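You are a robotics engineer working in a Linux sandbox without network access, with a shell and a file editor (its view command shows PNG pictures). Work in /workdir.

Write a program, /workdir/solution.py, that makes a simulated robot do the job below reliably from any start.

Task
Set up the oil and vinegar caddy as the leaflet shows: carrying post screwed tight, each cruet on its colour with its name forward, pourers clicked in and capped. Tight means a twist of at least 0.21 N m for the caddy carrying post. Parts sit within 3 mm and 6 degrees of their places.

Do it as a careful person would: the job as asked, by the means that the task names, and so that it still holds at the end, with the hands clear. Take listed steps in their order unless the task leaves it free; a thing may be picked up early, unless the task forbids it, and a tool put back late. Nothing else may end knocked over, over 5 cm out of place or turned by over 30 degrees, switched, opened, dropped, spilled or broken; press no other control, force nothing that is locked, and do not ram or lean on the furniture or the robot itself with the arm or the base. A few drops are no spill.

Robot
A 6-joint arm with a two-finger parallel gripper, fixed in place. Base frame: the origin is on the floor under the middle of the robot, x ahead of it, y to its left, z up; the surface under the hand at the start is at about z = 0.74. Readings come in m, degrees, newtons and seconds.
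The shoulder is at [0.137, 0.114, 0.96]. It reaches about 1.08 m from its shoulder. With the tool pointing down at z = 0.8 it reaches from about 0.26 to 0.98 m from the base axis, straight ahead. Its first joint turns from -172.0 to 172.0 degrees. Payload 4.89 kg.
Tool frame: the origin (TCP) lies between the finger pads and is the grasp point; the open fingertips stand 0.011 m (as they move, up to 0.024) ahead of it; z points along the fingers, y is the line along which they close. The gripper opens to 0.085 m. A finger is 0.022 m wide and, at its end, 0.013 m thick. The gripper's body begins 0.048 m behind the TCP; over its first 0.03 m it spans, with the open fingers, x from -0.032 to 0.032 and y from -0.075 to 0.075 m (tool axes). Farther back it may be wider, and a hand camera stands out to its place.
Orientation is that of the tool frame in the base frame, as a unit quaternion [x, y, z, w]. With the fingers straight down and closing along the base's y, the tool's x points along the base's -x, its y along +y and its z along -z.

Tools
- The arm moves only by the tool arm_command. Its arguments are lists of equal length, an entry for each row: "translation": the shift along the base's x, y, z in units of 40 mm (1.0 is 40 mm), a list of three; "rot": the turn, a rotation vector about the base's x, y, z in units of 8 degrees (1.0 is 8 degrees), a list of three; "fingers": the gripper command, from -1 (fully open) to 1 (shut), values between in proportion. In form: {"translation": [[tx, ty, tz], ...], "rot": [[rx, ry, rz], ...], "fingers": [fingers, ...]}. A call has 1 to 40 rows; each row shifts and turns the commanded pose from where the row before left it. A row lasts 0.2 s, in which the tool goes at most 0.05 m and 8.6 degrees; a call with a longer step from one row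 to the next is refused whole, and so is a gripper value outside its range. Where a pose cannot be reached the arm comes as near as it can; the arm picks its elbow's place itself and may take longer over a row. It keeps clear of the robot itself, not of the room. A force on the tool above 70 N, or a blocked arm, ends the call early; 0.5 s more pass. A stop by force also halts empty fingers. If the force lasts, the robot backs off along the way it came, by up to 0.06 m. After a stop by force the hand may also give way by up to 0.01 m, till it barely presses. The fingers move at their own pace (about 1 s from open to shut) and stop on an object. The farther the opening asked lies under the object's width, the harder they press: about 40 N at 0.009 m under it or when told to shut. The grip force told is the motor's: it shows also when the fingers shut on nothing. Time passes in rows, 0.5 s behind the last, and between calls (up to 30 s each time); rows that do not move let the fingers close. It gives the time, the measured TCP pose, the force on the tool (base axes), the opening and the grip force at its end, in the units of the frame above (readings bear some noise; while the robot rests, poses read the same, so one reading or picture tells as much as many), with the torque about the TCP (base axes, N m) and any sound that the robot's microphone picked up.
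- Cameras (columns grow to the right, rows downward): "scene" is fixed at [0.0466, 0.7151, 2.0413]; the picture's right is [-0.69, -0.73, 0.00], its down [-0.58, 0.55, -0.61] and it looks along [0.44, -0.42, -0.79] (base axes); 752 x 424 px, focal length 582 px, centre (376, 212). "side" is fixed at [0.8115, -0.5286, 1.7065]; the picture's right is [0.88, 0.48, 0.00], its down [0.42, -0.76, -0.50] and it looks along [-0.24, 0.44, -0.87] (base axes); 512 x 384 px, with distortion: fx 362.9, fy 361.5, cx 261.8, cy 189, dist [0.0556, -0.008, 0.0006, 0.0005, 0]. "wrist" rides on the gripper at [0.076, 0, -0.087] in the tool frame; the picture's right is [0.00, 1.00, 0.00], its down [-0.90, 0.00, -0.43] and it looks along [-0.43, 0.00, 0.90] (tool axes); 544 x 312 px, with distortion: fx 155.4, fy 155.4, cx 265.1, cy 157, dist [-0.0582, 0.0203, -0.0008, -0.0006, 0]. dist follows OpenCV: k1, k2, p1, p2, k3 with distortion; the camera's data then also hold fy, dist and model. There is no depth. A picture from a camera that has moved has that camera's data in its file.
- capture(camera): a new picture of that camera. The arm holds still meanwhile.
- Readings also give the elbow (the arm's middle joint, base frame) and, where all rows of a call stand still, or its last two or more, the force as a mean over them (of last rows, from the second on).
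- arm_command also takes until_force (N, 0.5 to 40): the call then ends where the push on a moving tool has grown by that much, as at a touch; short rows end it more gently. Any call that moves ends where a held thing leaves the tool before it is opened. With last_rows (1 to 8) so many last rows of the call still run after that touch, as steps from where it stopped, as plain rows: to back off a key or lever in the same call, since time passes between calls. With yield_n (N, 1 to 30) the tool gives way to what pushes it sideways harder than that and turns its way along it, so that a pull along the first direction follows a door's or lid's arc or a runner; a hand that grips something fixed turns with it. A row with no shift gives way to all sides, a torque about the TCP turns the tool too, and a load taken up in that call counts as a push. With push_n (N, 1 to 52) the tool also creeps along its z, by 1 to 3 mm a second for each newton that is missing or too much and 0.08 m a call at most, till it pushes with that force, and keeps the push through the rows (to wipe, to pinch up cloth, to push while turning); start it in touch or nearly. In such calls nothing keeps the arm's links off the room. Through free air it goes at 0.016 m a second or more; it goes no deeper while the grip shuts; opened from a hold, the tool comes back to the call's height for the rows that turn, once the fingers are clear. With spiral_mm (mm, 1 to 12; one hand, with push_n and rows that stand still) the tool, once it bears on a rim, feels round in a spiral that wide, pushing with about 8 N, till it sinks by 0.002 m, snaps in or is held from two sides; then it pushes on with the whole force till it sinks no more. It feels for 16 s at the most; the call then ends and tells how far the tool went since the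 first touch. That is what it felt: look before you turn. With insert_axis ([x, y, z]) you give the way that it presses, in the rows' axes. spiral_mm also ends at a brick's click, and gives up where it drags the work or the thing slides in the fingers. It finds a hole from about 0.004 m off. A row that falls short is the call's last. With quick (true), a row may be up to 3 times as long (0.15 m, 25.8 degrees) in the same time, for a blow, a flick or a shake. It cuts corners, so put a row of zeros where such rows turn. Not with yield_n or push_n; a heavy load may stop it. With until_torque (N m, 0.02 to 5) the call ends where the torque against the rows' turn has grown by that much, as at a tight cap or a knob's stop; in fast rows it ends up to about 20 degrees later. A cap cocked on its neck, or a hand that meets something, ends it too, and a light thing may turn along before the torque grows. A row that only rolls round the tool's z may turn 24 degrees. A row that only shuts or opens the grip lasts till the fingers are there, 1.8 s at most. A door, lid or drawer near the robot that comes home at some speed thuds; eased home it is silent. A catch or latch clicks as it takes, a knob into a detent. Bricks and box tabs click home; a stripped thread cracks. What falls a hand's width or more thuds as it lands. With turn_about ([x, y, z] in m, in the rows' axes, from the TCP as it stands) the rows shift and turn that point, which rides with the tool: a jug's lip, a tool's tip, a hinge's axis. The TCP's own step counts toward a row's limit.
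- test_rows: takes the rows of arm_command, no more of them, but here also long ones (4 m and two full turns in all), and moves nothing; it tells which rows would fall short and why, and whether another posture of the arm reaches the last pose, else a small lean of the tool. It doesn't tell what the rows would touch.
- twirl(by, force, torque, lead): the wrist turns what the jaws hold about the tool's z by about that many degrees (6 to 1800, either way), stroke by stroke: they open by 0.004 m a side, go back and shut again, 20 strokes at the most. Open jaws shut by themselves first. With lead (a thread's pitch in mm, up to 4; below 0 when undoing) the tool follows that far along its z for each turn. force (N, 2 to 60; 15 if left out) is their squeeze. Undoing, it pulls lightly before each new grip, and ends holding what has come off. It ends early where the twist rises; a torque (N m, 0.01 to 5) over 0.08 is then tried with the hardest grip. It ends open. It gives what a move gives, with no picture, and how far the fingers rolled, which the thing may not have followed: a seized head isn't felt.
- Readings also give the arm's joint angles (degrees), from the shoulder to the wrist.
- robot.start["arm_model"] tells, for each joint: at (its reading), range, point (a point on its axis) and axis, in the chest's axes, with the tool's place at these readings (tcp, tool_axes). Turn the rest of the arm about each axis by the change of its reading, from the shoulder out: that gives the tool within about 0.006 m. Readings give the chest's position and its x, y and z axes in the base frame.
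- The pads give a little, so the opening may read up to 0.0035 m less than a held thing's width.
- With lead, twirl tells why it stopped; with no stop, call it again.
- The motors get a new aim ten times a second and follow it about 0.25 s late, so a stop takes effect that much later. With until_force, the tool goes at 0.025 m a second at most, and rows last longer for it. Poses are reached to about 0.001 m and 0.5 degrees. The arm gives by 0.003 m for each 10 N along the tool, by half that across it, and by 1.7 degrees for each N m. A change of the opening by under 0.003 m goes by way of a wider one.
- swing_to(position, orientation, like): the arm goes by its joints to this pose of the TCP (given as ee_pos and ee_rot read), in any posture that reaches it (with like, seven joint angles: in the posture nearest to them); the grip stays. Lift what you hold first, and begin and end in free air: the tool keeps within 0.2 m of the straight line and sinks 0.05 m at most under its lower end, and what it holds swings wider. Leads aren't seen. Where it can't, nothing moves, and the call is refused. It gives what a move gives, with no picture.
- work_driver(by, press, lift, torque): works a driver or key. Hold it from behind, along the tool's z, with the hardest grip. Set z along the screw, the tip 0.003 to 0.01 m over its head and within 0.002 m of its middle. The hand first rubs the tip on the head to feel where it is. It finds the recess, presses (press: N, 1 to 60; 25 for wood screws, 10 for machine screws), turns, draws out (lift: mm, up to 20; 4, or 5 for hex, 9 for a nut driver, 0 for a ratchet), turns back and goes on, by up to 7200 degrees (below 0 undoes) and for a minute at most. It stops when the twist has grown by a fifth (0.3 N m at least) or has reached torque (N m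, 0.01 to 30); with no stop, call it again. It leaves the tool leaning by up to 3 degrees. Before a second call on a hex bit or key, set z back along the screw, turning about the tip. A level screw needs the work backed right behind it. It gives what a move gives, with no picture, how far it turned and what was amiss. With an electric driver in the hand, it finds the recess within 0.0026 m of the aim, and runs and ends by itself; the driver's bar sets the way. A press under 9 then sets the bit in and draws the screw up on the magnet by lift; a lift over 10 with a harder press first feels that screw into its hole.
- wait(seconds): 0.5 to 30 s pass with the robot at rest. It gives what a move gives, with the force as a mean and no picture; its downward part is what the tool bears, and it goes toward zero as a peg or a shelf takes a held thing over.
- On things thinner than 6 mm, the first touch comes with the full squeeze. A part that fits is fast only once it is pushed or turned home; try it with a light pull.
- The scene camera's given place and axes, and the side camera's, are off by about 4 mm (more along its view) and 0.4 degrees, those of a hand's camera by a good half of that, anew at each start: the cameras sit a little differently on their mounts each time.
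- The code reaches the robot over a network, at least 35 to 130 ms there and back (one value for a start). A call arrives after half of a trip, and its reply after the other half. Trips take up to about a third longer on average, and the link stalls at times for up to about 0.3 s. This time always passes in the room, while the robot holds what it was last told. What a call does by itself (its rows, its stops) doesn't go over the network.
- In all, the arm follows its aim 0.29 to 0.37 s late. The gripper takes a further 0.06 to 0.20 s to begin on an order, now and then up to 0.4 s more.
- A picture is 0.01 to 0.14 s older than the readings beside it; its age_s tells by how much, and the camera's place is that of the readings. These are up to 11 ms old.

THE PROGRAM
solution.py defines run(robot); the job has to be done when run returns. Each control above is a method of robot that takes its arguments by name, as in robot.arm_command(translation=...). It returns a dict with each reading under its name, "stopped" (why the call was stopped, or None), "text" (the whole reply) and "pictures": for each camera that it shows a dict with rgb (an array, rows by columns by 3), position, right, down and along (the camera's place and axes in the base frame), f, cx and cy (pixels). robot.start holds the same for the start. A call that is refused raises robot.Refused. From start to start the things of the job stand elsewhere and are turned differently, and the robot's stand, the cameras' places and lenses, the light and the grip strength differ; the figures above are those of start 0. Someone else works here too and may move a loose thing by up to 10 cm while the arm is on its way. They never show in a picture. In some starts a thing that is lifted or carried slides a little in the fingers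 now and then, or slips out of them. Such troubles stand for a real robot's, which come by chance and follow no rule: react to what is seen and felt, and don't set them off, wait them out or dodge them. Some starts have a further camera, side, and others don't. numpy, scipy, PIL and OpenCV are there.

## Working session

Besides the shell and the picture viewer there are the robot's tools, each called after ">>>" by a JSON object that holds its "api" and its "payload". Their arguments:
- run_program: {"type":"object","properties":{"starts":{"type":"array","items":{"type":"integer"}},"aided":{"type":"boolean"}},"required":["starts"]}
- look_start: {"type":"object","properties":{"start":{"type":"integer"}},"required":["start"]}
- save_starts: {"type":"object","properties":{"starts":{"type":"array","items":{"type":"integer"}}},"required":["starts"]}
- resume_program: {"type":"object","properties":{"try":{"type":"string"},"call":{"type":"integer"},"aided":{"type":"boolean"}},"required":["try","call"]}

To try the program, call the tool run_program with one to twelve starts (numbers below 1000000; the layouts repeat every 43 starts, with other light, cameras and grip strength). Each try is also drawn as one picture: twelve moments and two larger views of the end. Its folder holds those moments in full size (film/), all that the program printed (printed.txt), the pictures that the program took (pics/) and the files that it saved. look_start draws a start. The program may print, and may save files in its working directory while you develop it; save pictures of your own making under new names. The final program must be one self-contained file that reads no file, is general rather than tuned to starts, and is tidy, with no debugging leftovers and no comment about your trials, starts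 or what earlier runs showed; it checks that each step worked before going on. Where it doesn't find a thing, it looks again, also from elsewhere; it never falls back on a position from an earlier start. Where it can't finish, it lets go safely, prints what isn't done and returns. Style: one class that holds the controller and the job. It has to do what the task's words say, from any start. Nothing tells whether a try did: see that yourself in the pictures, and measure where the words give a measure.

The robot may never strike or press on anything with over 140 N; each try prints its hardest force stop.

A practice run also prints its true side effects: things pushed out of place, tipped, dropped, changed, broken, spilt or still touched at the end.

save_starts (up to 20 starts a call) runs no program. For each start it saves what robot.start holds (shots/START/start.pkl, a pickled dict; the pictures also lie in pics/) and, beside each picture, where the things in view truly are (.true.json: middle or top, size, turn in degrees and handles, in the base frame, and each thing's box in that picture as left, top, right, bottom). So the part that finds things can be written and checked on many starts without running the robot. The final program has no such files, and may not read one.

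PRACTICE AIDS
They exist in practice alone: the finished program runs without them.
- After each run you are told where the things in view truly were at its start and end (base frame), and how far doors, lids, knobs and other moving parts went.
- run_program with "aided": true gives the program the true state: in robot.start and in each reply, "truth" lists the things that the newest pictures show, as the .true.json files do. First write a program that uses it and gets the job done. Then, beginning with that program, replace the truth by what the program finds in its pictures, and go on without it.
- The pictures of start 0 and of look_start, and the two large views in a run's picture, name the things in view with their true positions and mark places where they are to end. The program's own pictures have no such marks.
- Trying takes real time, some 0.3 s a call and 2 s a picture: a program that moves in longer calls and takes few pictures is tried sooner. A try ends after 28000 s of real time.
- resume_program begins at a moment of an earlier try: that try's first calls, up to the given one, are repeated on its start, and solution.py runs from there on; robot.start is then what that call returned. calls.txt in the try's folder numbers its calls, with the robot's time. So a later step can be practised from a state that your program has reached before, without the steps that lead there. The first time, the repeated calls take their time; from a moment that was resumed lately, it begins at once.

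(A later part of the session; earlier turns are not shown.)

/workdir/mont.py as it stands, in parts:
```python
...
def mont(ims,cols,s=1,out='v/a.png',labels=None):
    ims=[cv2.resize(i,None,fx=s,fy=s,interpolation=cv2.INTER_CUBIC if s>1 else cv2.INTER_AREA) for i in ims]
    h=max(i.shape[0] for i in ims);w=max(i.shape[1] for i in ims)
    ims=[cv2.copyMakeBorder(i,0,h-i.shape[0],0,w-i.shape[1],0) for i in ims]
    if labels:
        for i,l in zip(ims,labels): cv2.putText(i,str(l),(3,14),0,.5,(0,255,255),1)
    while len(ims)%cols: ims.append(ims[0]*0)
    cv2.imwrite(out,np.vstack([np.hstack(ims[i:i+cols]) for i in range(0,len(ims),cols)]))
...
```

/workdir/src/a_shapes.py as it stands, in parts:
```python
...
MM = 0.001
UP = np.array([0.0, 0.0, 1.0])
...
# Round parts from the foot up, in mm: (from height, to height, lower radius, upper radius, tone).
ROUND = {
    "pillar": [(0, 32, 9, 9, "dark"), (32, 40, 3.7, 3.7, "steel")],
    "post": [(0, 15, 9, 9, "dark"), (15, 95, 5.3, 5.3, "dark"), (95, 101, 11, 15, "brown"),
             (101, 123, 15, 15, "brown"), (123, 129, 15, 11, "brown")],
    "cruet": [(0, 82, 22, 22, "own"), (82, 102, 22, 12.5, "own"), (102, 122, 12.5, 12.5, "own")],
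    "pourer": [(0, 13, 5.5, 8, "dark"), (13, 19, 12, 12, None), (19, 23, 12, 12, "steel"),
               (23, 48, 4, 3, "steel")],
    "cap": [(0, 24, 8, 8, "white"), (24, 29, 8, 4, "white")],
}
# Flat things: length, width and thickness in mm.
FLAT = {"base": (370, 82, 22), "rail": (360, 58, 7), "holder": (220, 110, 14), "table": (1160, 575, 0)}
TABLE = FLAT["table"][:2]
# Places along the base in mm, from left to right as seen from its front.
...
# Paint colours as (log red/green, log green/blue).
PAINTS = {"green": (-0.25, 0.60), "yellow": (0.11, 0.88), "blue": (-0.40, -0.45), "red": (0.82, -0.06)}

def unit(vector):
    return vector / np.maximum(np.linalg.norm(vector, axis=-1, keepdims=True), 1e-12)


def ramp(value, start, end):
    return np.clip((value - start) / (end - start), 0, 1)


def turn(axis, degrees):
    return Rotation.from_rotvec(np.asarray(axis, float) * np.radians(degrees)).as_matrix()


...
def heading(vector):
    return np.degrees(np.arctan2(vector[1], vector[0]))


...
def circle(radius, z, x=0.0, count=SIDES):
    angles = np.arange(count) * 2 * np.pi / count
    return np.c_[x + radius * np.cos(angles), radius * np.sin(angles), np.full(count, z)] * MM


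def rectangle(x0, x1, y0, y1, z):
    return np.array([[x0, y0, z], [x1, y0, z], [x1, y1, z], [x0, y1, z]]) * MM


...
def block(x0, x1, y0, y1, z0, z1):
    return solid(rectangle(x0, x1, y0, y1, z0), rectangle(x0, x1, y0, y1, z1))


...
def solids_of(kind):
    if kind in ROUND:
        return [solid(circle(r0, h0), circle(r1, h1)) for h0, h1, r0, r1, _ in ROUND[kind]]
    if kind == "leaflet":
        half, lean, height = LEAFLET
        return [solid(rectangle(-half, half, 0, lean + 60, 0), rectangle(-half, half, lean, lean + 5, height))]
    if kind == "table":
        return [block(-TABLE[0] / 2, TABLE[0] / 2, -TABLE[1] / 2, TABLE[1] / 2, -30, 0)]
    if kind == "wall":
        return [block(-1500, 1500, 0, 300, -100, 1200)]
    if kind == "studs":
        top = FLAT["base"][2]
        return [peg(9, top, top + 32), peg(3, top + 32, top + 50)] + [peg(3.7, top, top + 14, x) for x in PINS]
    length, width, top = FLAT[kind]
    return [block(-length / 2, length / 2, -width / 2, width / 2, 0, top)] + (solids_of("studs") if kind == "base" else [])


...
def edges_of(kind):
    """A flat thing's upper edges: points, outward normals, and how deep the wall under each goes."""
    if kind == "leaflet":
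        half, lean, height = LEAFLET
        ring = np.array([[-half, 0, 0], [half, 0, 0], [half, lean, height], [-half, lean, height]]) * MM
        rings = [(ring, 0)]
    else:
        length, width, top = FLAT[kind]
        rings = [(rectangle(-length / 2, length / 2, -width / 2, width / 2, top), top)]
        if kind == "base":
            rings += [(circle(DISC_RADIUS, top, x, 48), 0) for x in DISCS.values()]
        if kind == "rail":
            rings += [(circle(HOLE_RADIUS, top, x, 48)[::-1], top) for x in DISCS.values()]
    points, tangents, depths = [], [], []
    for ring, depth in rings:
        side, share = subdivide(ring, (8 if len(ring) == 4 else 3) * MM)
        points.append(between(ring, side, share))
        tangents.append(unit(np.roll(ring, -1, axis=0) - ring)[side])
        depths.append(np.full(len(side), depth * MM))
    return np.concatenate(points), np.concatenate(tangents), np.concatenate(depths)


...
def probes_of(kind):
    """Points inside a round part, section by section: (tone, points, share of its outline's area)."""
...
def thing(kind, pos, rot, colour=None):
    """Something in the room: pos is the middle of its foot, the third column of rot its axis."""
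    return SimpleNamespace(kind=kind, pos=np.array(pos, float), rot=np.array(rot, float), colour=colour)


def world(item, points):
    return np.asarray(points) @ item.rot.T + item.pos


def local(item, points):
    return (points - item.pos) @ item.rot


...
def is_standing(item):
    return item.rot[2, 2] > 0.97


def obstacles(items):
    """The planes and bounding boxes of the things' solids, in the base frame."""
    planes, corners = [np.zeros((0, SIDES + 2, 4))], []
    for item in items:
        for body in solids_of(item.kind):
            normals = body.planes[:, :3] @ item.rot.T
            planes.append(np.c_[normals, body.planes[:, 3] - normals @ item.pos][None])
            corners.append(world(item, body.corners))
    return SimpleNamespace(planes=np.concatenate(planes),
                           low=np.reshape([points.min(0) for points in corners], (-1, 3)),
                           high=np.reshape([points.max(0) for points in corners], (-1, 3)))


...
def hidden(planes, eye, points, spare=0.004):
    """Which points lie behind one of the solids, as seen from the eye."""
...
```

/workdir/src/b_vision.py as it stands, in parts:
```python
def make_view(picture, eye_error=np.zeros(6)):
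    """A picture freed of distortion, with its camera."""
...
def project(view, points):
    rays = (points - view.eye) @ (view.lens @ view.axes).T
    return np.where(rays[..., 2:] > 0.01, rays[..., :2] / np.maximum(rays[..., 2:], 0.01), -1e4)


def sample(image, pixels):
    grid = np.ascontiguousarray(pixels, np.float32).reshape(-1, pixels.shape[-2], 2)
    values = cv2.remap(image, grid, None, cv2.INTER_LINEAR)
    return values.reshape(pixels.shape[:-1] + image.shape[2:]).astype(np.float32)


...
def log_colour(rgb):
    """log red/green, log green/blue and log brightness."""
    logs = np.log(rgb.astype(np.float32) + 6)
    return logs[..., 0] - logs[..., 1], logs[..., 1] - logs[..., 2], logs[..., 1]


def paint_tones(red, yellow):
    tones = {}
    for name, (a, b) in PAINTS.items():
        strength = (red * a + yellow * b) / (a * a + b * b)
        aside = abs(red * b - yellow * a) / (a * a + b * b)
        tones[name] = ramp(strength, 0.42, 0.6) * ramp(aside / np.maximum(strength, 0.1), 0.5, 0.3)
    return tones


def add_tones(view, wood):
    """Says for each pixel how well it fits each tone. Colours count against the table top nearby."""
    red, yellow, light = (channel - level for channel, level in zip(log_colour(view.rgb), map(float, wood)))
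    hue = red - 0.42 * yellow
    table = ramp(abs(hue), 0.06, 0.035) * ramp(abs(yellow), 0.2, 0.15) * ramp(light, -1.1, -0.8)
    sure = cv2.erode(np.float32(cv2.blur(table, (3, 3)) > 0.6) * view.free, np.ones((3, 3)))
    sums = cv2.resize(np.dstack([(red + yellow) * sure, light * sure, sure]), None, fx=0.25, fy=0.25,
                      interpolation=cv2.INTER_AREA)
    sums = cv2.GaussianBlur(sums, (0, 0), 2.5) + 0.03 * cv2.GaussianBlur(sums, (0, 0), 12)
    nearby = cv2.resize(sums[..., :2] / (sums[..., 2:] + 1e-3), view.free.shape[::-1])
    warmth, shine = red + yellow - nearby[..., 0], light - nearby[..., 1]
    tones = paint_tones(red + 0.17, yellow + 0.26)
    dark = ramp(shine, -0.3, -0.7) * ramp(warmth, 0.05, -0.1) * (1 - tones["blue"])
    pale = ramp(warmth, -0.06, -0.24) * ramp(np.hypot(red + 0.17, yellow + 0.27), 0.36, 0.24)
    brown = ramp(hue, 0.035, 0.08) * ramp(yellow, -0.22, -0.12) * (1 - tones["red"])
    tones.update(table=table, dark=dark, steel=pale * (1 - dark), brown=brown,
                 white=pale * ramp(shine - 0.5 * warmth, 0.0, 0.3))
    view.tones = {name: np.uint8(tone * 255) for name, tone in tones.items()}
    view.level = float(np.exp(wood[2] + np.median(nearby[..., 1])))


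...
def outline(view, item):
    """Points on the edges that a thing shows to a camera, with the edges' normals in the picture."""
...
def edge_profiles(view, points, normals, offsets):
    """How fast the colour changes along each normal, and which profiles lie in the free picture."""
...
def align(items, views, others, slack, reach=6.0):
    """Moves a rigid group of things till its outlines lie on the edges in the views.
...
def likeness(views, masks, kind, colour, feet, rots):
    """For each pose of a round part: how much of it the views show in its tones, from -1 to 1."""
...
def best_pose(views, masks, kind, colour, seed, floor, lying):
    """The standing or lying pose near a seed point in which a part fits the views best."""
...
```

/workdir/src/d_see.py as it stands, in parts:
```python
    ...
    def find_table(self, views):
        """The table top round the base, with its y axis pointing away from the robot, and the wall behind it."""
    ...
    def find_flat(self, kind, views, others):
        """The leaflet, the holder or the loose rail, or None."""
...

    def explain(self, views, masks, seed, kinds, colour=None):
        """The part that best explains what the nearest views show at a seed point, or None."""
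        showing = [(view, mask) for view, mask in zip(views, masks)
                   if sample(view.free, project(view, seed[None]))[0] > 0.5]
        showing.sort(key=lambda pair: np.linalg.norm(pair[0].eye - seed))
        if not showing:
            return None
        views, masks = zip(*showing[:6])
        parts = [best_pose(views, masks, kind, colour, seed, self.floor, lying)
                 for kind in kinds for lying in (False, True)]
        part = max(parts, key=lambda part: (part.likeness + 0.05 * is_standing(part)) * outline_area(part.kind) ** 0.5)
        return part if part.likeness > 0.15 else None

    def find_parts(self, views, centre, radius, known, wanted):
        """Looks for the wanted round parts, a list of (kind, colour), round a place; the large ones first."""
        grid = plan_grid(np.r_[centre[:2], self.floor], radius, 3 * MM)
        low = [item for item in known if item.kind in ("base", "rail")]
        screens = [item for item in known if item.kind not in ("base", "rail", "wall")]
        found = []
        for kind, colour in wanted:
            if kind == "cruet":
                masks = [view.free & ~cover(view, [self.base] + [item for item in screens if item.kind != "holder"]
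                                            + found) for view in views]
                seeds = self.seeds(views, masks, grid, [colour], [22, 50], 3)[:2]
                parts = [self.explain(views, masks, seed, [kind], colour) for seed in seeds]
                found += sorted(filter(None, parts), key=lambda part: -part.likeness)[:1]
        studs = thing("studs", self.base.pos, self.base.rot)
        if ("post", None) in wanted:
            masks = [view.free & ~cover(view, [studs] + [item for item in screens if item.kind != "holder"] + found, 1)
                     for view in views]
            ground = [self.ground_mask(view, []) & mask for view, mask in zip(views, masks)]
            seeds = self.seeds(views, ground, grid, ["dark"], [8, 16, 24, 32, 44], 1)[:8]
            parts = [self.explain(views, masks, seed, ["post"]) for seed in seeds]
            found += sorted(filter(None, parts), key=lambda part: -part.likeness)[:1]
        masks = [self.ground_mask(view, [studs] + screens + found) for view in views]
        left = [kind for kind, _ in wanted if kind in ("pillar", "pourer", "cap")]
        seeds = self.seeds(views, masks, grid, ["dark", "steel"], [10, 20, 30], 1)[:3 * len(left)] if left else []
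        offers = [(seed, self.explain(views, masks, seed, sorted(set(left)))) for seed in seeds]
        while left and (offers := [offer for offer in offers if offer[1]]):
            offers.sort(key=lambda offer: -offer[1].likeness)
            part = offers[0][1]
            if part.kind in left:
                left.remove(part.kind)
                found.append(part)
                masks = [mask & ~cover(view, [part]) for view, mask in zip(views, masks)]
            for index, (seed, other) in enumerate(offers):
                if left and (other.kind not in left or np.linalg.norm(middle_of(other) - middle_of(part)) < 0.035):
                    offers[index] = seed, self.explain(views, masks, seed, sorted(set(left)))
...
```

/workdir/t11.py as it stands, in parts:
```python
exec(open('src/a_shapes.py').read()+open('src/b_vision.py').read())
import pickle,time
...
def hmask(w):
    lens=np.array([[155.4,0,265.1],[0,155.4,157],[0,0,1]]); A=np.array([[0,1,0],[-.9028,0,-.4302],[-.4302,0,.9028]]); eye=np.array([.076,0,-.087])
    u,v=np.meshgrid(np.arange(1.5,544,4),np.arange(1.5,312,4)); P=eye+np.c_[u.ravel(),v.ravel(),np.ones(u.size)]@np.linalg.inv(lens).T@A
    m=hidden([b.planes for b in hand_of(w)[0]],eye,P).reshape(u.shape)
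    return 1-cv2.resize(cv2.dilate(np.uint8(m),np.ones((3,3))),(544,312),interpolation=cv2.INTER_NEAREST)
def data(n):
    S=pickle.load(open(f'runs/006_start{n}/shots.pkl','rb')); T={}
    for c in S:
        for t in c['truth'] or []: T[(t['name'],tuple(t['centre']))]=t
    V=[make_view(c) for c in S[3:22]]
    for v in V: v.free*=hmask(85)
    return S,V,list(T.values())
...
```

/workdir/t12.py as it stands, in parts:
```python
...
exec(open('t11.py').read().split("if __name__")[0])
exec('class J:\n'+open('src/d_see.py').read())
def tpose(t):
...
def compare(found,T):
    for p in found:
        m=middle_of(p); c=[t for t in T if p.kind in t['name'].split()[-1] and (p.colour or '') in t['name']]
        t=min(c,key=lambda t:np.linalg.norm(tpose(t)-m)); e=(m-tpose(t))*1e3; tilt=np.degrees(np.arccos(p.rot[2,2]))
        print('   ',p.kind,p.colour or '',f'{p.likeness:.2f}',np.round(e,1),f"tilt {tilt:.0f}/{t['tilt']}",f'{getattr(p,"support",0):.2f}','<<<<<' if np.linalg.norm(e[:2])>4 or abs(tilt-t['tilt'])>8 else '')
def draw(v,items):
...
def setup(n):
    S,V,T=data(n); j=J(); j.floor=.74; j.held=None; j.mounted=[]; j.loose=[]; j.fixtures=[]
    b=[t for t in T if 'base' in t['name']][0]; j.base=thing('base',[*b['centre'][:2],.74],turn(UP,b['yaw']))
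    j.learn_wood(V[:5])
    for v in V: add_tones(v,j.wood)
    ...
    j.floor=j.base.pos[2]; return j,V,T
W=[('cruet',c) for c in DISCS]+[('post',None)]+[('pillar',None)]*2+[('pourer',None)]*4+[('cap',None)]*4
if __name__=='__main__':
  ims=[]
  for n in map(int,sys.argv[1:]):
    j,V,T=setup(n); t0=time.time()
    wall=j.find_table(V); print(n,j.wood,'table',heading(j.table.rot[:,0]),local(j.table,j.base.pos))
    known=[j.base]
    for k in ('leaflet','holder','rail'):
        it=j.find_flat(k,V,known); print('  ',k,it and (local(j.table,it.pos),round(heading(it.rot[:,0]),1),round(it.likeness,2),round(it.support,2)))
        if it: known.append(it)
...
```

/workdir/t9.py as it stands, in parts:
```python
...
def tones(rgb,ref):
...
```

View /workdir/v/a.png

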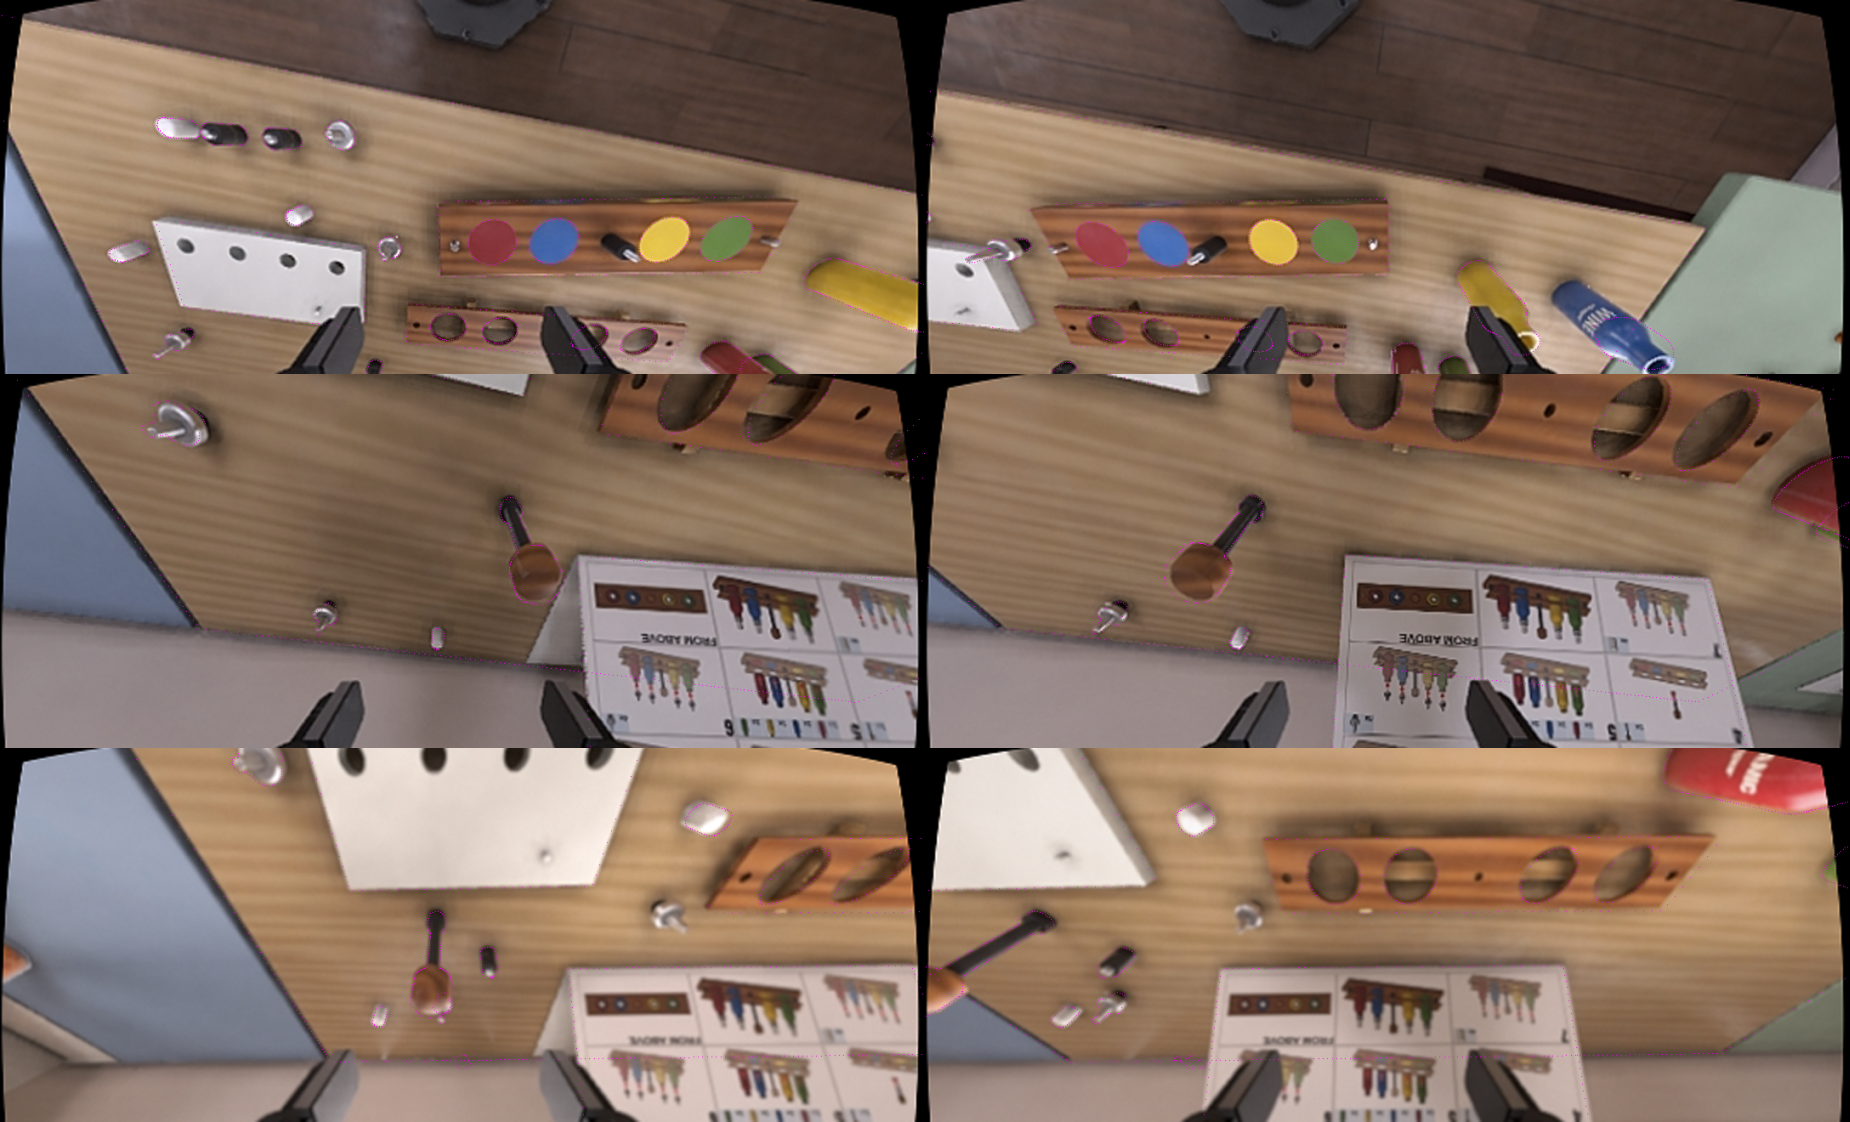

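```bash
cd /workdir && cat > t14.py <<'E'
exec(open('t12.py').read().split("if __name__=='__main__':\n  ims")[0])
import collections
R=collections.defaultdict(list); C=collections.defaultdict(list)
def resid(it,V,others,near=.42):
    scr=obstacles(others).planes; off=np.arange(-3,3.1,.25)
    for v in V:
        P,N=outline(v,it)
        if not len(P): continue
        S,ok=edge_profiles(v,P,N,off); ok&=~hidden(scr,v.eye,P)&(np.linalg.norm(P-v.eye,axis=1)<near)
        k=S.argmax(1); ok&=(k>0)&(k<len(off)-1)&(S.max(1)>.06); L=local(it,P)/MM
        if it.kind in ROUND: n3=unit(L*[1,1,0])
        else: n3=np.cross(edges_of(it.kind)[1],UP)
        g=((project(v,P+n3@it.rot.T*MM)-project(v,P))*N).sum(1); ok&=abs(g)>.25
        for i in np.where(ok)[0]:
            if it.kind in ROUND:
                if abs(unit(P[i]-v.eye)@(it.rot@n3[i]))>.35: continue
                key=(it.kind,int(L[i,2]//(4 if it.kind!='cruet' else 8))*(4 if it.kind!='cruet' else 8))
            else:
                l,w=FLAT[it.kind][:2] if it.kind in FLAT else (420,0)
                key=(it.kind,'end' if abs(abs(L[i,0])-l/2)<.01 else 'side' if abs(abs(L[i,1])-w/2)<.01 else 'circ','low' if L[i,2]<.01 else 'top')
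            R[key].append(off[k[i]]/g[i])
for n in (0,2,5,9,12,16):
    j,V,T=setup(n); j.find_table(V); known=[j.base]
    for k in ('leaflet','holder','rail'): known.append(j.find_flat(k,V,known))
    print(n,local(j.table,known[2].pos)*1e3,local(j.table,known[1].pos)*1e3,local(j.table,known[3].pos)*1e3)
    F=[]
    for t in T:
        k=t['name'].split()[-1]
        if k in ROUND and t['tilt']<2: F.append(thing(k,[*t['centre'][:2],j.floor],np.eye(3),t['name'].split()[0] if k=='cruet' else None))
    for p in F: align([p],V,[k for k in known+F if k is not p],[.003,.003,0,0,0,0],4)
    for it in known+F+[j.table]: resid(it,V,[k for k in known+F if k is not it],.33 if it.kind in ROUND else .45)
    for p in F:
        if p.colour:
            for v in V:
                P=world(p,probes_of('cruet')[0][1]); px=project(v,P); ok=(sample(v.free,px)>.5)&~hidden(obstacles([k for k in F if k is not p]).planes,v.eye,P)
                if ok.sum(): r,y,l=log_colour(sample(v.rgb,px)[ok]); C[p.colour].append(np.c_[r-j.wood[0]+.17,y-j.wood[1]+.26,l-j.wood[2]])
last=None
for k in sorted(R):
    if len(R[k])<15: continue
    if k[0]!=last: print('\n',k[0],end=': '); last=k[0]
    print(*k[1:],f'{np.median(R[k]):+.1f}',end=' | ')
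print()
for k,v in C.items(): print(k,*np.percentile(np.concatenate(v),[10,25,50,75,90],axis=0).T)
E
python t14.py
```

```text
2526
0 [340.6 -73.    0. ] [ 5.51 87.54  0.  ] [-67.06 -21.24  15.84]
2 [340.63 -70.56   0.  ] [ 9.79 78.15  0.  ] [ 4.69 -1.51 14.5 ]
5 [340.83 -71.03   0.  ] [-8.68 94.15  0.  ] [ 8.53 -1.2  16.67]
9 [338.48 -72.9    0.  ] [25.23 67.42  0.  ] [ -0.66 -19.98  18.12]
12 [340.51 -69.68   0.  ] [-87.53  74.03   0.  ] [ -9.76 -49.52  15.25]
16 [339.87 -70.79   0.  ] [-50.5   89.72   0.  ] [ -0.92 -17.85  16.84]

 base: circ top +0.0 | end low -3.0 | end top -1.2 | side low -3.7 | side top -1.1 | 
 cap: 0 +0.0 | 4 +0.4 | 8 +0.3 | 12 +0.3 | 16 +0.0 | 20 +0.0 | 24 +0.3 | 
 cruet: 0 -0.8 | 8 -0.5 | 16 -0.6 | 24 -0.7 | 32 -0.5 | 40 -0.6 | 48 -0.6 | 56 -0.7 | 64 -0.6 | 72 -0.5 | 80 -0.2 | 88 +0.8 | 96 +0.3 | 104 -0.3 | 112 -0.3 | 120 +0.0 | 
 holder: end low +0.0 | end top +2.4 | side low -1.9 | side top -0.3 | 
 leaflet: end top +0.9 | side low -0.6 | 
 pillar: 0 -0.6 | 4 -0.4 | 8 -0.4 | 12 -0.7 | 16 -0.7 | 20 -0.5 | 24 -0.4 | 28 -0.4 | 32 -0.8 | 40 -0.5 | 
 post: 0 +0.7 | 12 -0.7 | 28 -0.3 | 32 -0.3 | 36 +0.0 | 40 +0.1 | 44 +0.0 | 48 +0.3 | 52 +0.3 | 56 +0.3 | 60 +0.3 | 64 +0.0 | 68 +0.3 | 72 +0.5 | 76 +0.2 | 80 +0.2 | 100 -0.3 | 104 -0.3 | 108 -0.3 | 112 -0.2 | 116 -0.2 | 120 -1.0 | 
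 pourer: 0 -1.7 | 16 -0.7 | 20 -0.5 | 36 -0.2 | 40 -0.7 | 44 -0.7 | 48 -0.6 | 
 rail: circ low -0.3 | circ top +0.0 | end low -1.2 | end top -1.3 | side low -1.2 | side top -1.6 | 
 table: end low +1.1 | side low +0.0 | 
green [-0.2  -0.15 -0.1  -0.06 -0.01] [0.36 0.52 0.62 0.7  0.75] [-0.6  -0.49 -0.38 -0.2  -0.02]
yellow [0.12 0.16 0.19 0.21 0.23] [0.7  0.87 1.01 1.08 1.15] [-0.18 -0.07  0.06  0.27  0.46]
blue [-0.41 -0.3  -0.2  -0.11 -0.03] [-0.48 -0.43 -0.36 -0.27 -0.14] [-0.67 -0.57 -0.39 -0.11  0.06]
red [0.48 0.68 0.8  0.88 0.97] [-0.04  0.01  0.08  0.16  0.21] [-1.13 -1.02 -0.86 -0.64 -0.44]
```

```bash
cd /workdir && python - <<'E'
s=open('src/a_shapes.py').read()
a=s.index('ROUND = {'); b=s.index('TABLE = FLAT')
s=s[:a]+'''ROUND = {
    "pillar": [(0, 32, 8.6, 8.6, "dark"), (32, 40, 3.4, 3.4, "steel")],
    "post": [(0, 14, 9.3, 9.3, "dark"), (14, 95, 5.5, 5.5, "dark"), (95, 101, 11, 15, "brown"),
             (101, 121, 15, 15, "brown"), (121, 129, 15, 10, "brown")],
    "cruet": [(0, 86, 21.5, 21.5, "own"), (86, 102, 21.5, 12.3, "own"), (102, 122, 12.3, 12.3, "own")],
    "pourer": [(0, 13, 5, 7.5, "dark"), (13, 19, 11.5, 11.5, None), (19, 23, 11.5, 11.5, "steel"),
               (23, 48, 3.7, 2.6, "steel")],
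    "cap": [(0, 24, 8.2, 8.2, "white"), (24, 29, 8.2, 4.5, "white")],
}
# Flat things: length, width and thickness in mm.
FLAT = {"base": (368, 80, 22), "rail": (358, 56, 7), "holder": (222, 108, 18), "table": (1160, 575, 0)}
'''+s[b:]
s=s.replace('{"green": (-0.25, 0.60), "yellow": (0.11, 0.88), "blue": (-0.40, -0.45), "red": (0.82, -0.06)}','{"green": (-0.18, 0.60), "yellow": (0.15, 0.92), "blue": (-0.26, -0.36), "red": (0.78, 0.02)}')
open('src/a_shapes.py','w').write(s)
s=open('src/b_vision.py').read()
s=s.replace('ramp(strength, 0.42, 0.6) * ramp(aside / np.maximum(strength, 0.1), 0.5, 0.3)','ramp(strength, 0.4, 0.6) * ramp(aside / np.maximum(strength, 0.1), 0.5, 0.3)')
open('src/b_vision.py','w').write(s)
s=open('t14.py').read()
s=s.replace("    for p in F:\n        if p.colour:","""    for p in F:
        VV=sorted([v for v in V if sample(v.free,project(v,p.pos[None]))[0]>.5],key=lambda v:np.linalg.norm(v.eye-p.pos))[:6]
        for v in VV:
            for h0,h1,r0,r1,t in ROUND[p.kind]:
                for h in (h0+.25*(h1-h0),h0+.75*(h1-h0)):
                    P=world(p,np.r_[circle(.4*r0,h,0,4),circle(.75*min(r0,r1),h,0,8)]); px=project(v,P); ok=(sample(v.free,px)>.5)&~hidden(obstacles([k for k in F if k is not p]).planes,v.eye,P)
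                    Q[(p.colour or p.kind,h)].append(np.array([sample(v.tones[t],px)[ok]/255 for t in ('dark','steel','white',p.colour or 'brown')]).T)
        if 0:""").replace("R=collections","Q=collections.defaultdict(list); R=collections")
s=s.split("for k,v in C.items")[0]+"""
last=None
for k in sorted(Q):
    if k[0]!=last: print('\\n',k[0],end=': '); last=k[0]
    print(k[1],np.int32(np.concatenate(Q[k]).mean(0)*100),end=' ')
"""
open('t14.py','w').write(s)
E
python t14.py
```

```text
2526
0 [339.47 -73.79   0.  ] [ 5.46 87.42  0.  ] [-67.03 -21.64  15.91]
2 [338.96 -70.77   0.  ] [ 9.86 77.9   0.  ] [ 4.79 -1.78 14.65]
5 [340.34 -71.62   0.  ] [-8.56 93.95  0.  ] [ 8.5  -1.54 16.88]
9 [338.8  -73.85   0.  ] [25.26 67.31  0.  ] [ -0.69 -20.19  18.06]
12 [340.42 -72.06   0.  ] [-87.47  73.92   0.  ] [ -9.73 -49.43  14.95]
16 [339.31 -71.63   0.  ] [-50.19  89.1    0.  ] [ -0.9  -18.08  16.58]

 base: circ top +0.0 | end low -2.1 | end top -0.4 | side low -3.6 | side top +0.0 | 
 cap: 0 +0.0 | 4 +0.0 | 8 +0.0 | 12 +0.0 | 16 +0.0 | 20 -0.1 | 24 +0.0 | 
 cruet: 0 -0.4 | 8 +0.0 | 16 +0.0 | 24 +0.0 | 32 +0.0 | 40 +0.0 | 48 -0.3 | 56 -0.3 | 64 -0.2 | 72 +0.0 | 80 -0.3 | 88 +0.0 | 96 +0.3 | 104 +0.0 | 112 -0.2 | 120 +0.0 | 
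 holder: end low -0.9 | end top -1.0 | side low -2.6 | side top -0.2 | 
 leaflet: end top +0.9 | side low -0.6 | 
 pillar: 0 +0.0 | 4 +0.0 | 8 -0.3 | 12 -0.2 | 16 -0.1 | 20 +0.0 | 24 +0.0 | 28 +0.0 | 32 -0.6 | 40 -0.9 | 
 post: 0 +0.4 | 12 -0.7 | 28 -0.3 | 32 -0.1 | 36 -0.3 | 40 -0.3 | 44 +0.0 | 48 +0.0 | 52 +0.0 | 56 +0.0 | 60 +0.0 | 64 +0.0 | 68 +0.0 | 72 +0.2 | 76 +0.0 | 80 +0.0 | 100 -0.2 | 104 -0.3 | 108 -0.3 | 112 -0.2 | 116 -0.3 | 120 -0.6 | 
 pourer: 0 -1.3 | 16 +0.0 | 20 +0.0 | 36 -0.1 | 40 -0.5 | 44 +0.0 | 48 -0.3 | 
 rail: circ low -0.3 | circ top +0.0 | end low -0.1 | end top -0.5 | side low -0.5 | side top -0.6 | 
 table: end low +1.0 | side low +0.0 | 

 blue: 21.5 [ 5 19  4 82] 64.5 [ 3 25 10 79] 90.0 [ 2 10  4 94] 98.0 [ 2  8  3 94] 107.0 [ 2  9  4 92] 117.0 [ 1 13  8 91] 
 cap: 6.0 [ 0 96 81  0] 18.0 [ 0 98 94  0] 25.25 [ 0 99 99  0] 27.75 [ 0 98 96  0] 
 green: 21.5 [ 0  2  0 90] 64.5 [ 1  4  3 92] 90.0 [ 1  8  6 88] 98.0 [ 2  7  6 87] 107.0 [ 3  5  3 91] 117.0 [12 11  7 82] 
 pillar: 8.0 [88  4  2  5] 24.0 [82 16  6  1] 34.0 [ 9 90 55  0] 38.0 [ 0 97 87  0] 
 post: 3.5 [92  2  0  5] 10.5 [93  5  0  1] 34.25 [89  5  0  3] 74.75 [73  4  0 20] 96.5 [ 0  0  0 98] 99.5 [ 0  0  0 99] 106.0 [ 0  0  0 99] 116.0 [ 0  0  0 97] 123.0 [ 0  4  4 93] 127.0 [ 0 13 10 80] 
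 pourer: 3.25 [16 53 38  8] 9.75 [ 3 82 62  0] 14.5 [ 0 91 71  0] 17.5 [ 0 96 79  0] 20.0 [ 0 99 81  0] 22.0 [ 0 98 78  0] 29.25 [ 0 94 48  0] 41.75 [ 0 87 66  0] 
 red: 21.5 [ 0  0  0 89] 64.5 [ 0  1  0 92] 90.0 [ 0  2  1 92] 98.0 [ 0  0  0 96] 107.0 [ 0  0  0 99] 117.0 [ 0  3  2 93] 
 yellow: 21.5 [ 0  0  0 99] 64.5 [ 0  0  0 96] 90.0 [ 0  1  1 92] 98.0 [ 0  2  2 91] 107.0 [ 0  0  0 94] 117.0 [ 0  0  0 90] 
```

```bash
cd /workdir && python - <<'E'
s=open('src/a_shapes.py').read()
s=s.replace('"pourer": [(0, 13, 5, 7.5, "dark")','"pourer": [(0, 13, 4.5, 7.5, "grey")')
s=s.replace('rectangle(-length / 2, length / 2, -width / 2, width / 2, top), top)]','rectangle(-length / 2, length / 2, -width / 2, width / 2, top), top * (kind == "rail"))]')
s=s.replace('"rail": (358, 56, 7), "holder": (222, 108, 18)','"rail": (357, 55, 7), "holder": (220, 108, 18)')
open('src/a_shapes.py','w').write(s)
s=open('src/b_vision.py').read()
s=s.replace('steel=pale * (1 - dark), brown','steel=pale * (1 - dark), grey=np.maximum(pale, dark), brown')
open('src/b_vision.py','w').write(s)
s=open('src/d_see.py').read()
a=s.index('    def explain'); b=s.index('    def find_parts')
s=s[:a]+'''    def refine(self, part, views, others):
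        """Fits a round part's outline to the views; a standing part keeps its height."""
        slack = [0.004, 0.004, 0, 0, 0, 0] if is_standing(part) else [0.004, 0.004, 0.002, 0.08, 0.08, 0.15]
        part.support, _ = align([part], views, others, slack, 5)

    def explain(self, views, masks, others, seed, kinds, colour=None):
        """The part that best explains what the nearest views show at a seed point, or None."""
        showing = [(view, mask) for view, mask in zip(views, masks)
                   if sample(view.free, project(view, seed[None]))[0] > 0.5]
        showing.sort(key=lambda pair: np.linalg.norm(pair[0].eye - seed))
        if not showing:
            return None
        views, masks = zip(*showing[:6])
        parts = [best_pose(views, masks, kind, colour, seed, self.floor, lying)
                 for kind in kinds for lying in (False, True)]
        bar = max(0.15, max(part.likeness for part in parts) - 0.35)
        parts = [part for part in parts if part.likeness > bar]
        for part in parts:
            if is_standing(part) and part.pos[2] < self.floor + 0.008:
                part.pos[2] = self.floor
            self.refine(part, views, others)
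            part.likeness = likeness(views, masks, part.kind, colour, part.pos[None], part.rot[None])[0]
            part.merit = part.likeness + part.support + 0.1 * is_standing(part)
        return max((part for part in parts if part.likeness > 0.15 and part.merit > 0.75),
                   key=lambda part: part.merit, default=None)

'''+s[b:]
s=s.replace('self.explain(views, masks, seed','self.explain(views, masks, known + found, seed')
s=s.replace('key=lambda part: -part.likeness','key=lambda part: -part.merit').replace('-offer[1].likeness','-offer[1].merit')
s=s.replace('''        low = [item for item in known if item.kind in ("base", "rail")]\n''','')
s=s.replace('["dark", "steel"], [10, 20, 30]','["grey"], [10, 20, 30]')
open('src/d_see.py','w').write(s)
s=open('t12.py').read()
s=s.replace("        print('   ',p.kind","        bad=np.linalg.norm(e)>4 or abs(tilt-t['tilt'])>8\n        if not bad: print(f'{p.kind[:3]} {p.likeness:.2f}/{p.support:.2f}',end='; '); continue\n        print('\\n   ',p.kind").replace("print('  ',k,it and (local(j.table,it.pos),round(heading(it.rot[:,0]),1),round(it.likeness,2),round(it.support,2)))","print(k,it and np.array([it.likeness,it.support]),end=' ')").replace("print(n,j.wood","print('\\n',n,j.wood")
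open('t12.py','w').write(s)
E
rm -f v/a.png; python t12.py 9 2 0 5 12 16
```

```text
2526

 9 [0.23 0.3  4.94] table -90.04585632755867 [ 0.01 -0.13  0.  ]
leaflet [0.73 0.33] holder [0.7  0.71] rail [0.57 0.58]    rail err [-2.96  0.54  1.53] -90.0
   14 [ 2.13 14.66]

    cruet green 0.71 [-4.9 -0.8 -0.2] tilt 0/0 0.61 <<<<<
cru 0.81/0.65; cru 0.81/0.89; cru 0.74/0.90; cap 0.73/0.98; cap 0.79/0.87; pil 0.66/0.93; pil 0.59/0.95; 
    pourer  0.75 [-4.  -1.3 -0.2] tilt 0/0 0.59 <<<<<
pou 0.52/0.80; cap 0.69/0.60; 
    pourer  0.50 [ 65.9 -57.2  -0.2] tilt 0/0 0.66 <<<<<
pou 0.59/0.51; cap 0.59/0.47; 
 2 [0.21 0.31 4.55] table -135.00442022281973 [ 0.02 -0.16  0.  ]
leaflet [0.69 0.63] holder [0.65 0.6 ] rail [0.53 0.57]    rail err [ 0.92 -0.59 -1.97] -131.0
   15 [1.83 9.47]
cru 0.47/0.73; cru 0.67/0.86; cru 0.79/0.91; cru 0.78/0.75; pos 0.56/0.82; pou 0.95/0.83; cap 0.87/0.82; cap 0.83/0.86; cap 0.82/0.83; pil 0.66/0.93; cap 0.66/0.89; pil 0.70/0.80; pou 0.66/0.78; pou 0.75/0.69; 
    pourer  0.68 [-39.5 -38.5  -0.1] tilt 0/0 0.73 <<<<<

 0 [0.23 0.31 5.11] table -90.02315172558916 [ 0.02 -0.21  0.  ]
leaflet [0.8  0.65] holder [0.66 0.8 ] rail [0.48 0.48]    rail err [-3.09 -0.17 -0.54] -91.0
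   15 [ 2.28 10.7 ]
cru 0.59/0.55; cru 0.83/0.81; cru 0.64/0.87; cru 0.62/0.53; pos 0.73/0.60; cap 0.85/0.98; cap 0.80/0.95; pil 0.64/0.94; cap 0.81/0.77; pou 0.69/0.70; pou 0.77/0.60; cap 0.59/0.78; pil 0.64/0.64; 
    pourer  0.78 [ 3.6 -5.7 -9.8] tilt 110/0 0.46 <<<<<

    pourer  0.54 [-117.9  225.7    0.3] tilt 0/0 0.54 <<<<<

 5 [0.23 0.31 4.96] table -90.05173601250385 [-0.03 -0.15  0.  ]
leaflet [0.77 0.57] holder [0.66 0.75] rail [0.46 0.56]    rail err [ 0.59 -1.99  0.8 ] -95.0
   15 [1.75 8.32]
cru 0.58/0.74; cru 0.89/0.89; cru 0.61/0.80; cru 0.84/0.81; pos 0.47/0.80; cap 0.84/0.98; cap 0.89/0.92; cap 0.82/0.93; cap 0.74/0.97; pil 0.76/0.93; pil 0.73/0.94; pou 0.81/0.69; pou 0.74/0.72; 
    pourer  0.73 [ 14.9 188.3   0.5] tilt 0/0 0.69 <<<<<
pou 0.73/0.68; 
 12 [0.19 0.25 4.91] table -89.9542419830451 [-0.04 -0.19  0.  ]
leaflet [0.75 0.41] holder [0.67 0.92] rail [0.48 0.61]    rail err [ 0.84  0.54 -1.19] -86.0
   15 [ 1.84 11.95]
cru 0.43/0.53; cru 0.89/0.83; cru 0.54/0.88; cru 0.60/0.56; pos 0.74/0.47; cap 0.93/0.96; cap 0.90/0.98; cap 0.86/0.97; pil 0.72/0.91; pil 0.61/0.90; cap 0.72/0.63; 
    pourer  0.72 [102.9  51.8   0.4] tilt 0/0 0.63 <<<<<
pou 0.69/0.63; pou 0.77/0.54; 
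    pourer  0.72 [ 7.  -1.5 -8.1] tilt 116/0 0.42 <<<<<

 16 [0.19 0.26 4.98] table -90.0527660617705 [-0.   -0.14  0.  ]
leaflet [0.74 0.34] holder [0.72 0.74] rail [0.55 0.58]    rail err [ 1.04 -0.3  -0.2 ] -90.0
   15 [ 1.72 10.84]
cru 0.78/0.73; cru 0.90/0.95; cru 0.22/0.75; cru 0.85/0.92; pos 0.82/0.80; cap 0.81/0.89; pil 0.71/0.90; cap 0.75/0.84; cap 0.74/0.83; pou 0.75/0.68; pou 0.61/0.79; pil 0.61/0.67; 
    pourer  0.58 [ 14.5 -55.3  11.8] tilt 0/90 0.65 <<<<<

    pourer  0.77 [ 4.4  0.2 -0.1] tilt 86/90 0.54 <<<<<
cap 0.47/0.65; 
```

```bash
cd /workdir && ls runs runs/010_start0; grep -rhoE "the commanded[^|]{0,200}" runs/*/printed.txt runs/*/calls.txt runs/*/log.txt | sed -E 's/[0-9.-]+/N/g' | sort | uniq -c | sort -rn | head; grep -hE "stopped|short|spiral|twirl" runs/0{09,10,11,12,13}_start0/log.txt | sed -E 's/ e \[[^]]*\] \[[^]]*\]//; s/ +/ /g' | cut -c1-520 | awk '!s[substr($0,1,6) substr($0,length($0)-25)]++' | head -24; head -c 600 runs/010_start0/calls.txt
```

```text
runs:
003_start0
004_start4
005_start0
006_start0
006_start12
006_start16
006_start2
006_start5
006_start9
007_start0
008_start0
009_start0
010_start0
011_start0
012_start0
013_start0
014_start0

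runs/010_start0:
calls.txt
film
film.png
log.txt
pics
printed.txt
shots.pkl
solution.py
     10 the commanded pose now lies on the row's line, as far along as the tool got stopped in row N: the force on the tool changed by as much as was asked; the commanded pose now lies on the row's line, as far along as 
      3 the commanded pose is now the measured one mean force: [N, N, N] 
      3 the commanded pose is now the measured one
touch 0.085 t 10.4 [0.6349, 0.1183, 0.7509] F [-0.2, -0.4, -0.5] T [-0.01, 0.0, 0.0] w 0.085 0.1 stopped in row 23: the force on the tool changed by as much as was asked; the commanded pose now lies on the row's line, as far along as the tool got stopped in row 23: the force on the tool changed by as much as was asked; the commanded pose now lies on the row's line, as far along as the tool got
insert t 74.4 [0.5417, -0.0454, 0.7979] F [0.5, 0.8, -0.8] T [0.0, 0.02, 0.01] w 0.0175 39.7 stopped in row 21: the force on the tool changed by as much as was asked; the commanded pose now lies on the row's line, as far along as the tool got stopped in row 21: the force on the tool changed by as much as was asked; the commanded pose now lies on the row's line, as far along as the tool got
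spiral t 80.8 [0.5394, -0.0459, 0.798] F [-1.0, 0.2, 0.7] T [-0.02, -0.03, -0.04] w 0.0175 39.8 stopped in row 3: it sank and bears again, or is held from two sides; the commanded pose is now the measured one mean force: [-0.83, 0.99, 7.49] | the tool went since the first touch: [-0.0023, -0.0005, 0.0] | stopped in row 3: it sank and bears again, or is held from two sides; the commanded pose is now the measured one
insert t 176.6 [0.544, 0.1195, 0.9309] F [-2.6, -0.2, 0.4] T [0.01, 0.01, 0.04] w 0.03 39.9 stopped in row 15: the force on the tool changed by as much as was asked
spiral t 183.2 [0.5433, 0.1186, 0.9309] F [-0.6, -1.5, 0.8] T [-0.03, 0.05, 0.0] w 0.03 40.2 mean force: [-1.4, 0.97, 7.14] | the tool went since the first touch: [-0.0005, -0.0009, -0.0001] | stopped in row 3: it sank and bears again, or is held from two sides
twirl t 214.1 [0.5424, 0.1184, 0.9303] F [0.2, -0.3, 0.2] T [0.01, -0.05, -0.01] w 0.0445 0.0 mean force: [-0.13, 0.23, -0.05] | fingers rolled: 360.0 | strokes: 4
dict_keys(['stopped', 'text', 'time', 'ee_pos', 'ee_rot', 'force', 'mean force', 'wrist_torque', 'gripper_width', 'finger_force', 'joint angles', 'elbow', 'chest position', 'chest axes', 'fingers rolled', 'strokes', 'truth', 'pictures'])
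twirl t 316.2 [0.5426, 0.1183, 0.9289] F [0.6, -0.1, 0.5] T [-0.02, -0.03, -0.02] w 0.0445 0.1 mean force: [-0.1, -0.21, 0.03] | fingers rolled: 378.0 | strokes: 5 | stopped: the twist at the wrist rose to the torque asked for
spiral t 359.5 [0.5418, 0.0619, 0.8884] F [-1.0, -1.0, 7.2] T [-0.07, 0.1, 0.02] w 0.0248 39.8 mean force: [-0.56, -0.68, 6.77] | the tool went since the first touch: [0.0, 0.0008, -0.0001]
over t 369.4 [0.6618, 0.3831, 0.9975] F [-0.4, 0.0, -0.6] T [-0.04, -0.02, -0.02] w 0.0403 0.0 out of reach, approached as far as the arm can: row 16 (row 16: joint 6 at its end (1 is at the shoulder); short by 0.005 m and 2.0 degrees)
move t 376.4 [0.662, 0.3843, 0.8822] F [0.3, -0.7, 0.3] T [0.03, -0.06, 0.03] w 0.0303 24.2 stopped in row 3: the held thing left the tool
over t 379.3 [0.6609, 0.3852, 1.0902] F [-0.2, 0.5, -0.6] T [0.02, 0.0, -0.01] w 0.0303 24.4 out of reach, approached as far as the arm can: row 1 (row 1: joint 6 at its end (1 is at the shoulder); short by 0.016 m and 6.0 degrees)
over t 380.1 [0.6609, 0.3852, 1.0901] F [-0.4, 0.6, -0.2] T [0.01, 0.01, 0.05] w 0.0303 24.1 out of reach, approached as far as the arm can: row 1 (row 1: joint 6 at its end (1 is at the shoulder); short by 0.001 m and 7.0 degrees)
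spiral t 406.6 [0.6648, 0.496, 0.8864] F [0.0, -1.1, 7.8] T [0.05, 0.03, -0.01] w 0.0303 24.7 mean force: [0.4, -0.18, 7.86] | the tool went since the first touch: [0.0, 0.0008, 0.0]
over t 413.4 [0.6653, 0.4965, 1.0448] F [0.9, 0.2, 0.0] T [-0.02, -0.04, -0.04] w 0.0405 0.0 out of reach, approached as far as the arm can: row 2 (row 2: joint 6 at its end (1 is at the shoulder); short by 0.0 m and 6.0 degrees)
over t 414.3 [0.6619, 0.4766, 1.0445] F [0.4, 0.2, -0.6] T [-0.02, 0.02, -0.02] w 0.0405 0.0 out of reach, approached as far as the arm can: row 1 (row 1: joint 6 at its end (1 is at the shoulder); short by 0.013 m and 1.0 degrees)
near t 416.5 [0.6631, 0.4772, 0.8456] F [0.2, 1.4, 4.4] T [0.06, 0.07, 0.02] w 0.0612 2.3 stops so far: 1, the hardest at 70 N | stopped in row 8: the force on the tool passed its limit at 70 N (the readings are from after the stop)
creep t 418.0 [0.6613, 0.4691, 0.8461] F [0.0, -0.2, 6.8] T [0.06, -0.01, -0.01] w 0.0467 1.5 out of reach, approached as far as the arm can: row 1 (row 1: joint 6 at its end (1 is at the shoulder); short by 0.011 m and 1.0 degrees) | stops so far: 1, the hardest at 70 N
spiral t 502.3 [0.5409, 0.0603, 0.9081] F [2.0, 1.0, 6.8] T [0.04, -0.1, -0.01] w 0.0162 39.7 mean force: [0.11, 0.02, 7.5] | the tool went since the first touch: [-0.0004, -0.0001, 0.0] | stops so far: 1, the hardest at 70 N
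up t 570.2 [0.7293, 0.5482, 1.0332] F [0.0, -0.2, -0.2] T [0.02, -0.01, -0.02] w 0.0404 0.1 out of reach, approached as far as the arm can: row 3 (row 3: joint 3 at its end (1 is at the shoulder); short by 0.012 m and 0.0 degrees) | stops so far: 1, the hardest at 70 N
over t 579.2 [0.8899, -0.2489, 1.032] F [-0.1, -0.4, 0.4] T [-0.01, -0.03, 0.01] w 0.0325 0.1 out of reach, approached as far as the arm can: row 24 (row 24: joint 3 at its end (1 is at the shoulder); short by 0.01 m and 0.0 degrees) | stops so far: 1, the hardest at 70 N
back t 44.4 [0.5443, 0.4565, 0.8858] F [-0.1, -0.1, 0.2] T [-0.02, 0.0, 0.04] w 0.0236 40.4 stopped in row 9: the force on the tool changed by as much as was asked
spiral t 141.6 [0.6582, 0.3493, 0.8857] F [-1.2, 0.7, 7.8] T [0.09, 0.14, 0.0] w 0.0237 39.7 mean force: [-0.14, -0.15, 7.8] | the tool went since the first touch: [0.0005, 0.0001, -0.0004]
spiral t 199.6 [0.6615, 0.3495, 0.9048] F [-1.1, -0.6, 8.4] T [-0.02, 0.06, 0.0] w 0.0161 39.5 mean force: [-0.7, 0.16, 7.94] | the tool went since the first touch: [0.0, -0.0001, -0.0001]
1 2.7 s arm_command
2 5.2 s arm_command
3 10.7 s arm_command
4 11.7 s wait
5 12.8 s arm_command
6 14.2 s arm_command
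7 18.2 s arm_command
8 19.2 s wait
9 20.3 s arm_command
10 21.7 s arm_command
11 25.3 s arm_command
12 26.3 s wait
13 27.4 s arm_command
14 28.9 s arm_command
15 31.9 s arm_command
16 32.9 s wait
17 34.0 s arm_command
18 35.5 s arm_command
19 38.1 s arm_command
20 39.1 s wait
21 40.3 s arm_command
22 41.8 s arm_command
23 44.5 s arm_command
24 45.5 s wait
25 46.6 s arm_command
26 48.1 s arm_command
27 50.7 s arm_command
28 51.8 s wait
29 52.8 s arm_command
30 52.9 s capture
31 5
```

```bash
cd /workdir && python - <<'E'
s=open('src/a_shapes.py').read()
s=s.replace('''    return SimpleNamespace(kind=kind, pos=np.array(pos, float), rot=np.array(rot, float), colour=colour)''','''    return SimpleNamespace(kind=kind, solids=solids_of(kind), pos=np.array(pos, float), rot=np.array(rot, float),
                           colour=colour)''')
s=s.replace("        for body in solids_of(item.kind):\n            normals","        for body in item.solids:\n            normals")
s=s.replace('''    if kind == "wall":''','''    if kind == "clutter":
        return [block(-900, 900, -700, 700, 0, ROUND["post"][-1][1])]
    if kind == "wall":''')
open('src/a_shapes.py','w').write(s)
s=open('src/b_vision.py').read()
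s=s.replace("for body in solids_of(item.kind):","for body in item.solids:")
open('src/b_vision.py','w').write(s)
E
cat > t15.py <<'E'
exec(open('t12.py').read().split("if __name__=='__main__':\n  ims")[0])
ims=[]
for n in (0,5,12):
    j,V,T=setup(n); S=data(n)[0]; print(len(S),[c['tag'] for c in S[22:]])
    _,V0,_=data(n); e=np.r_[(V[0].eye-V0[0].eye)@V0[0].axes.T,Rotation.from_matrix(V0[0].axes@V[0].axes.T).as_rotvec()]
    L=[make_view(c,e) for c in S[22:]]
    for v in L: v.free*=hmask(85); add_tones(v,j.wood)
    F=[thing('cruet',[*t['centre'][:2],j.floor],turn(UP,t['yaw']),t['name'].split()[0]) for t in T if t['name'].endswith('cruet')]
    for p in sorted(F,key=lambda p:p.colour):
        align([p],V+L,[k for k in F if k is not p],[.003,.003,0,0,0,0],4)
        a,h=np.meshgrid(np.radians(np.arange(-120,120,1.5)-90),np.arange(85,25,-.6)); P=world(p,np.dstack([21.5*np.cos(a),21.5*np.sin(a),h])*MM)
        front=world(p,[0,-.0215,.058]); q=[]
        for v in V+L:
            px=project(v,front[None]); d=v.eye-front
            if sample(v.free,px)[0]>.5 and not hidden(obstacles([k for k in F if k is not p]).planes,v.eye,front[None])[0]: q.append((-(unit(d)@-p.rot[:,1])/np.linalg.norm(d),v))
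        q.sort(key=lambda x:x[0])
        for k in (0,2):
            im=np.uint8(sample(q[min(k,len(q)-1)][1].rgb,project(q[min(k,len(q)-1)][1],P)))[...,::-1].copy(); im[::4,80]=255; im[::16,:4]=255; ims.append(im)
mont(ims,8,1.3)
E
rm -f v/a.png; python t15.py
```

```text
2526
26 ['green cruet', 'yellow cruet', 'blue cruet', 'red cruet']
26 ['green cruet', 'yellow cruet', 'blue cruet', 'red cruet']
25 ['yellow cruet', 'blue cruet', 'red cruet']
```

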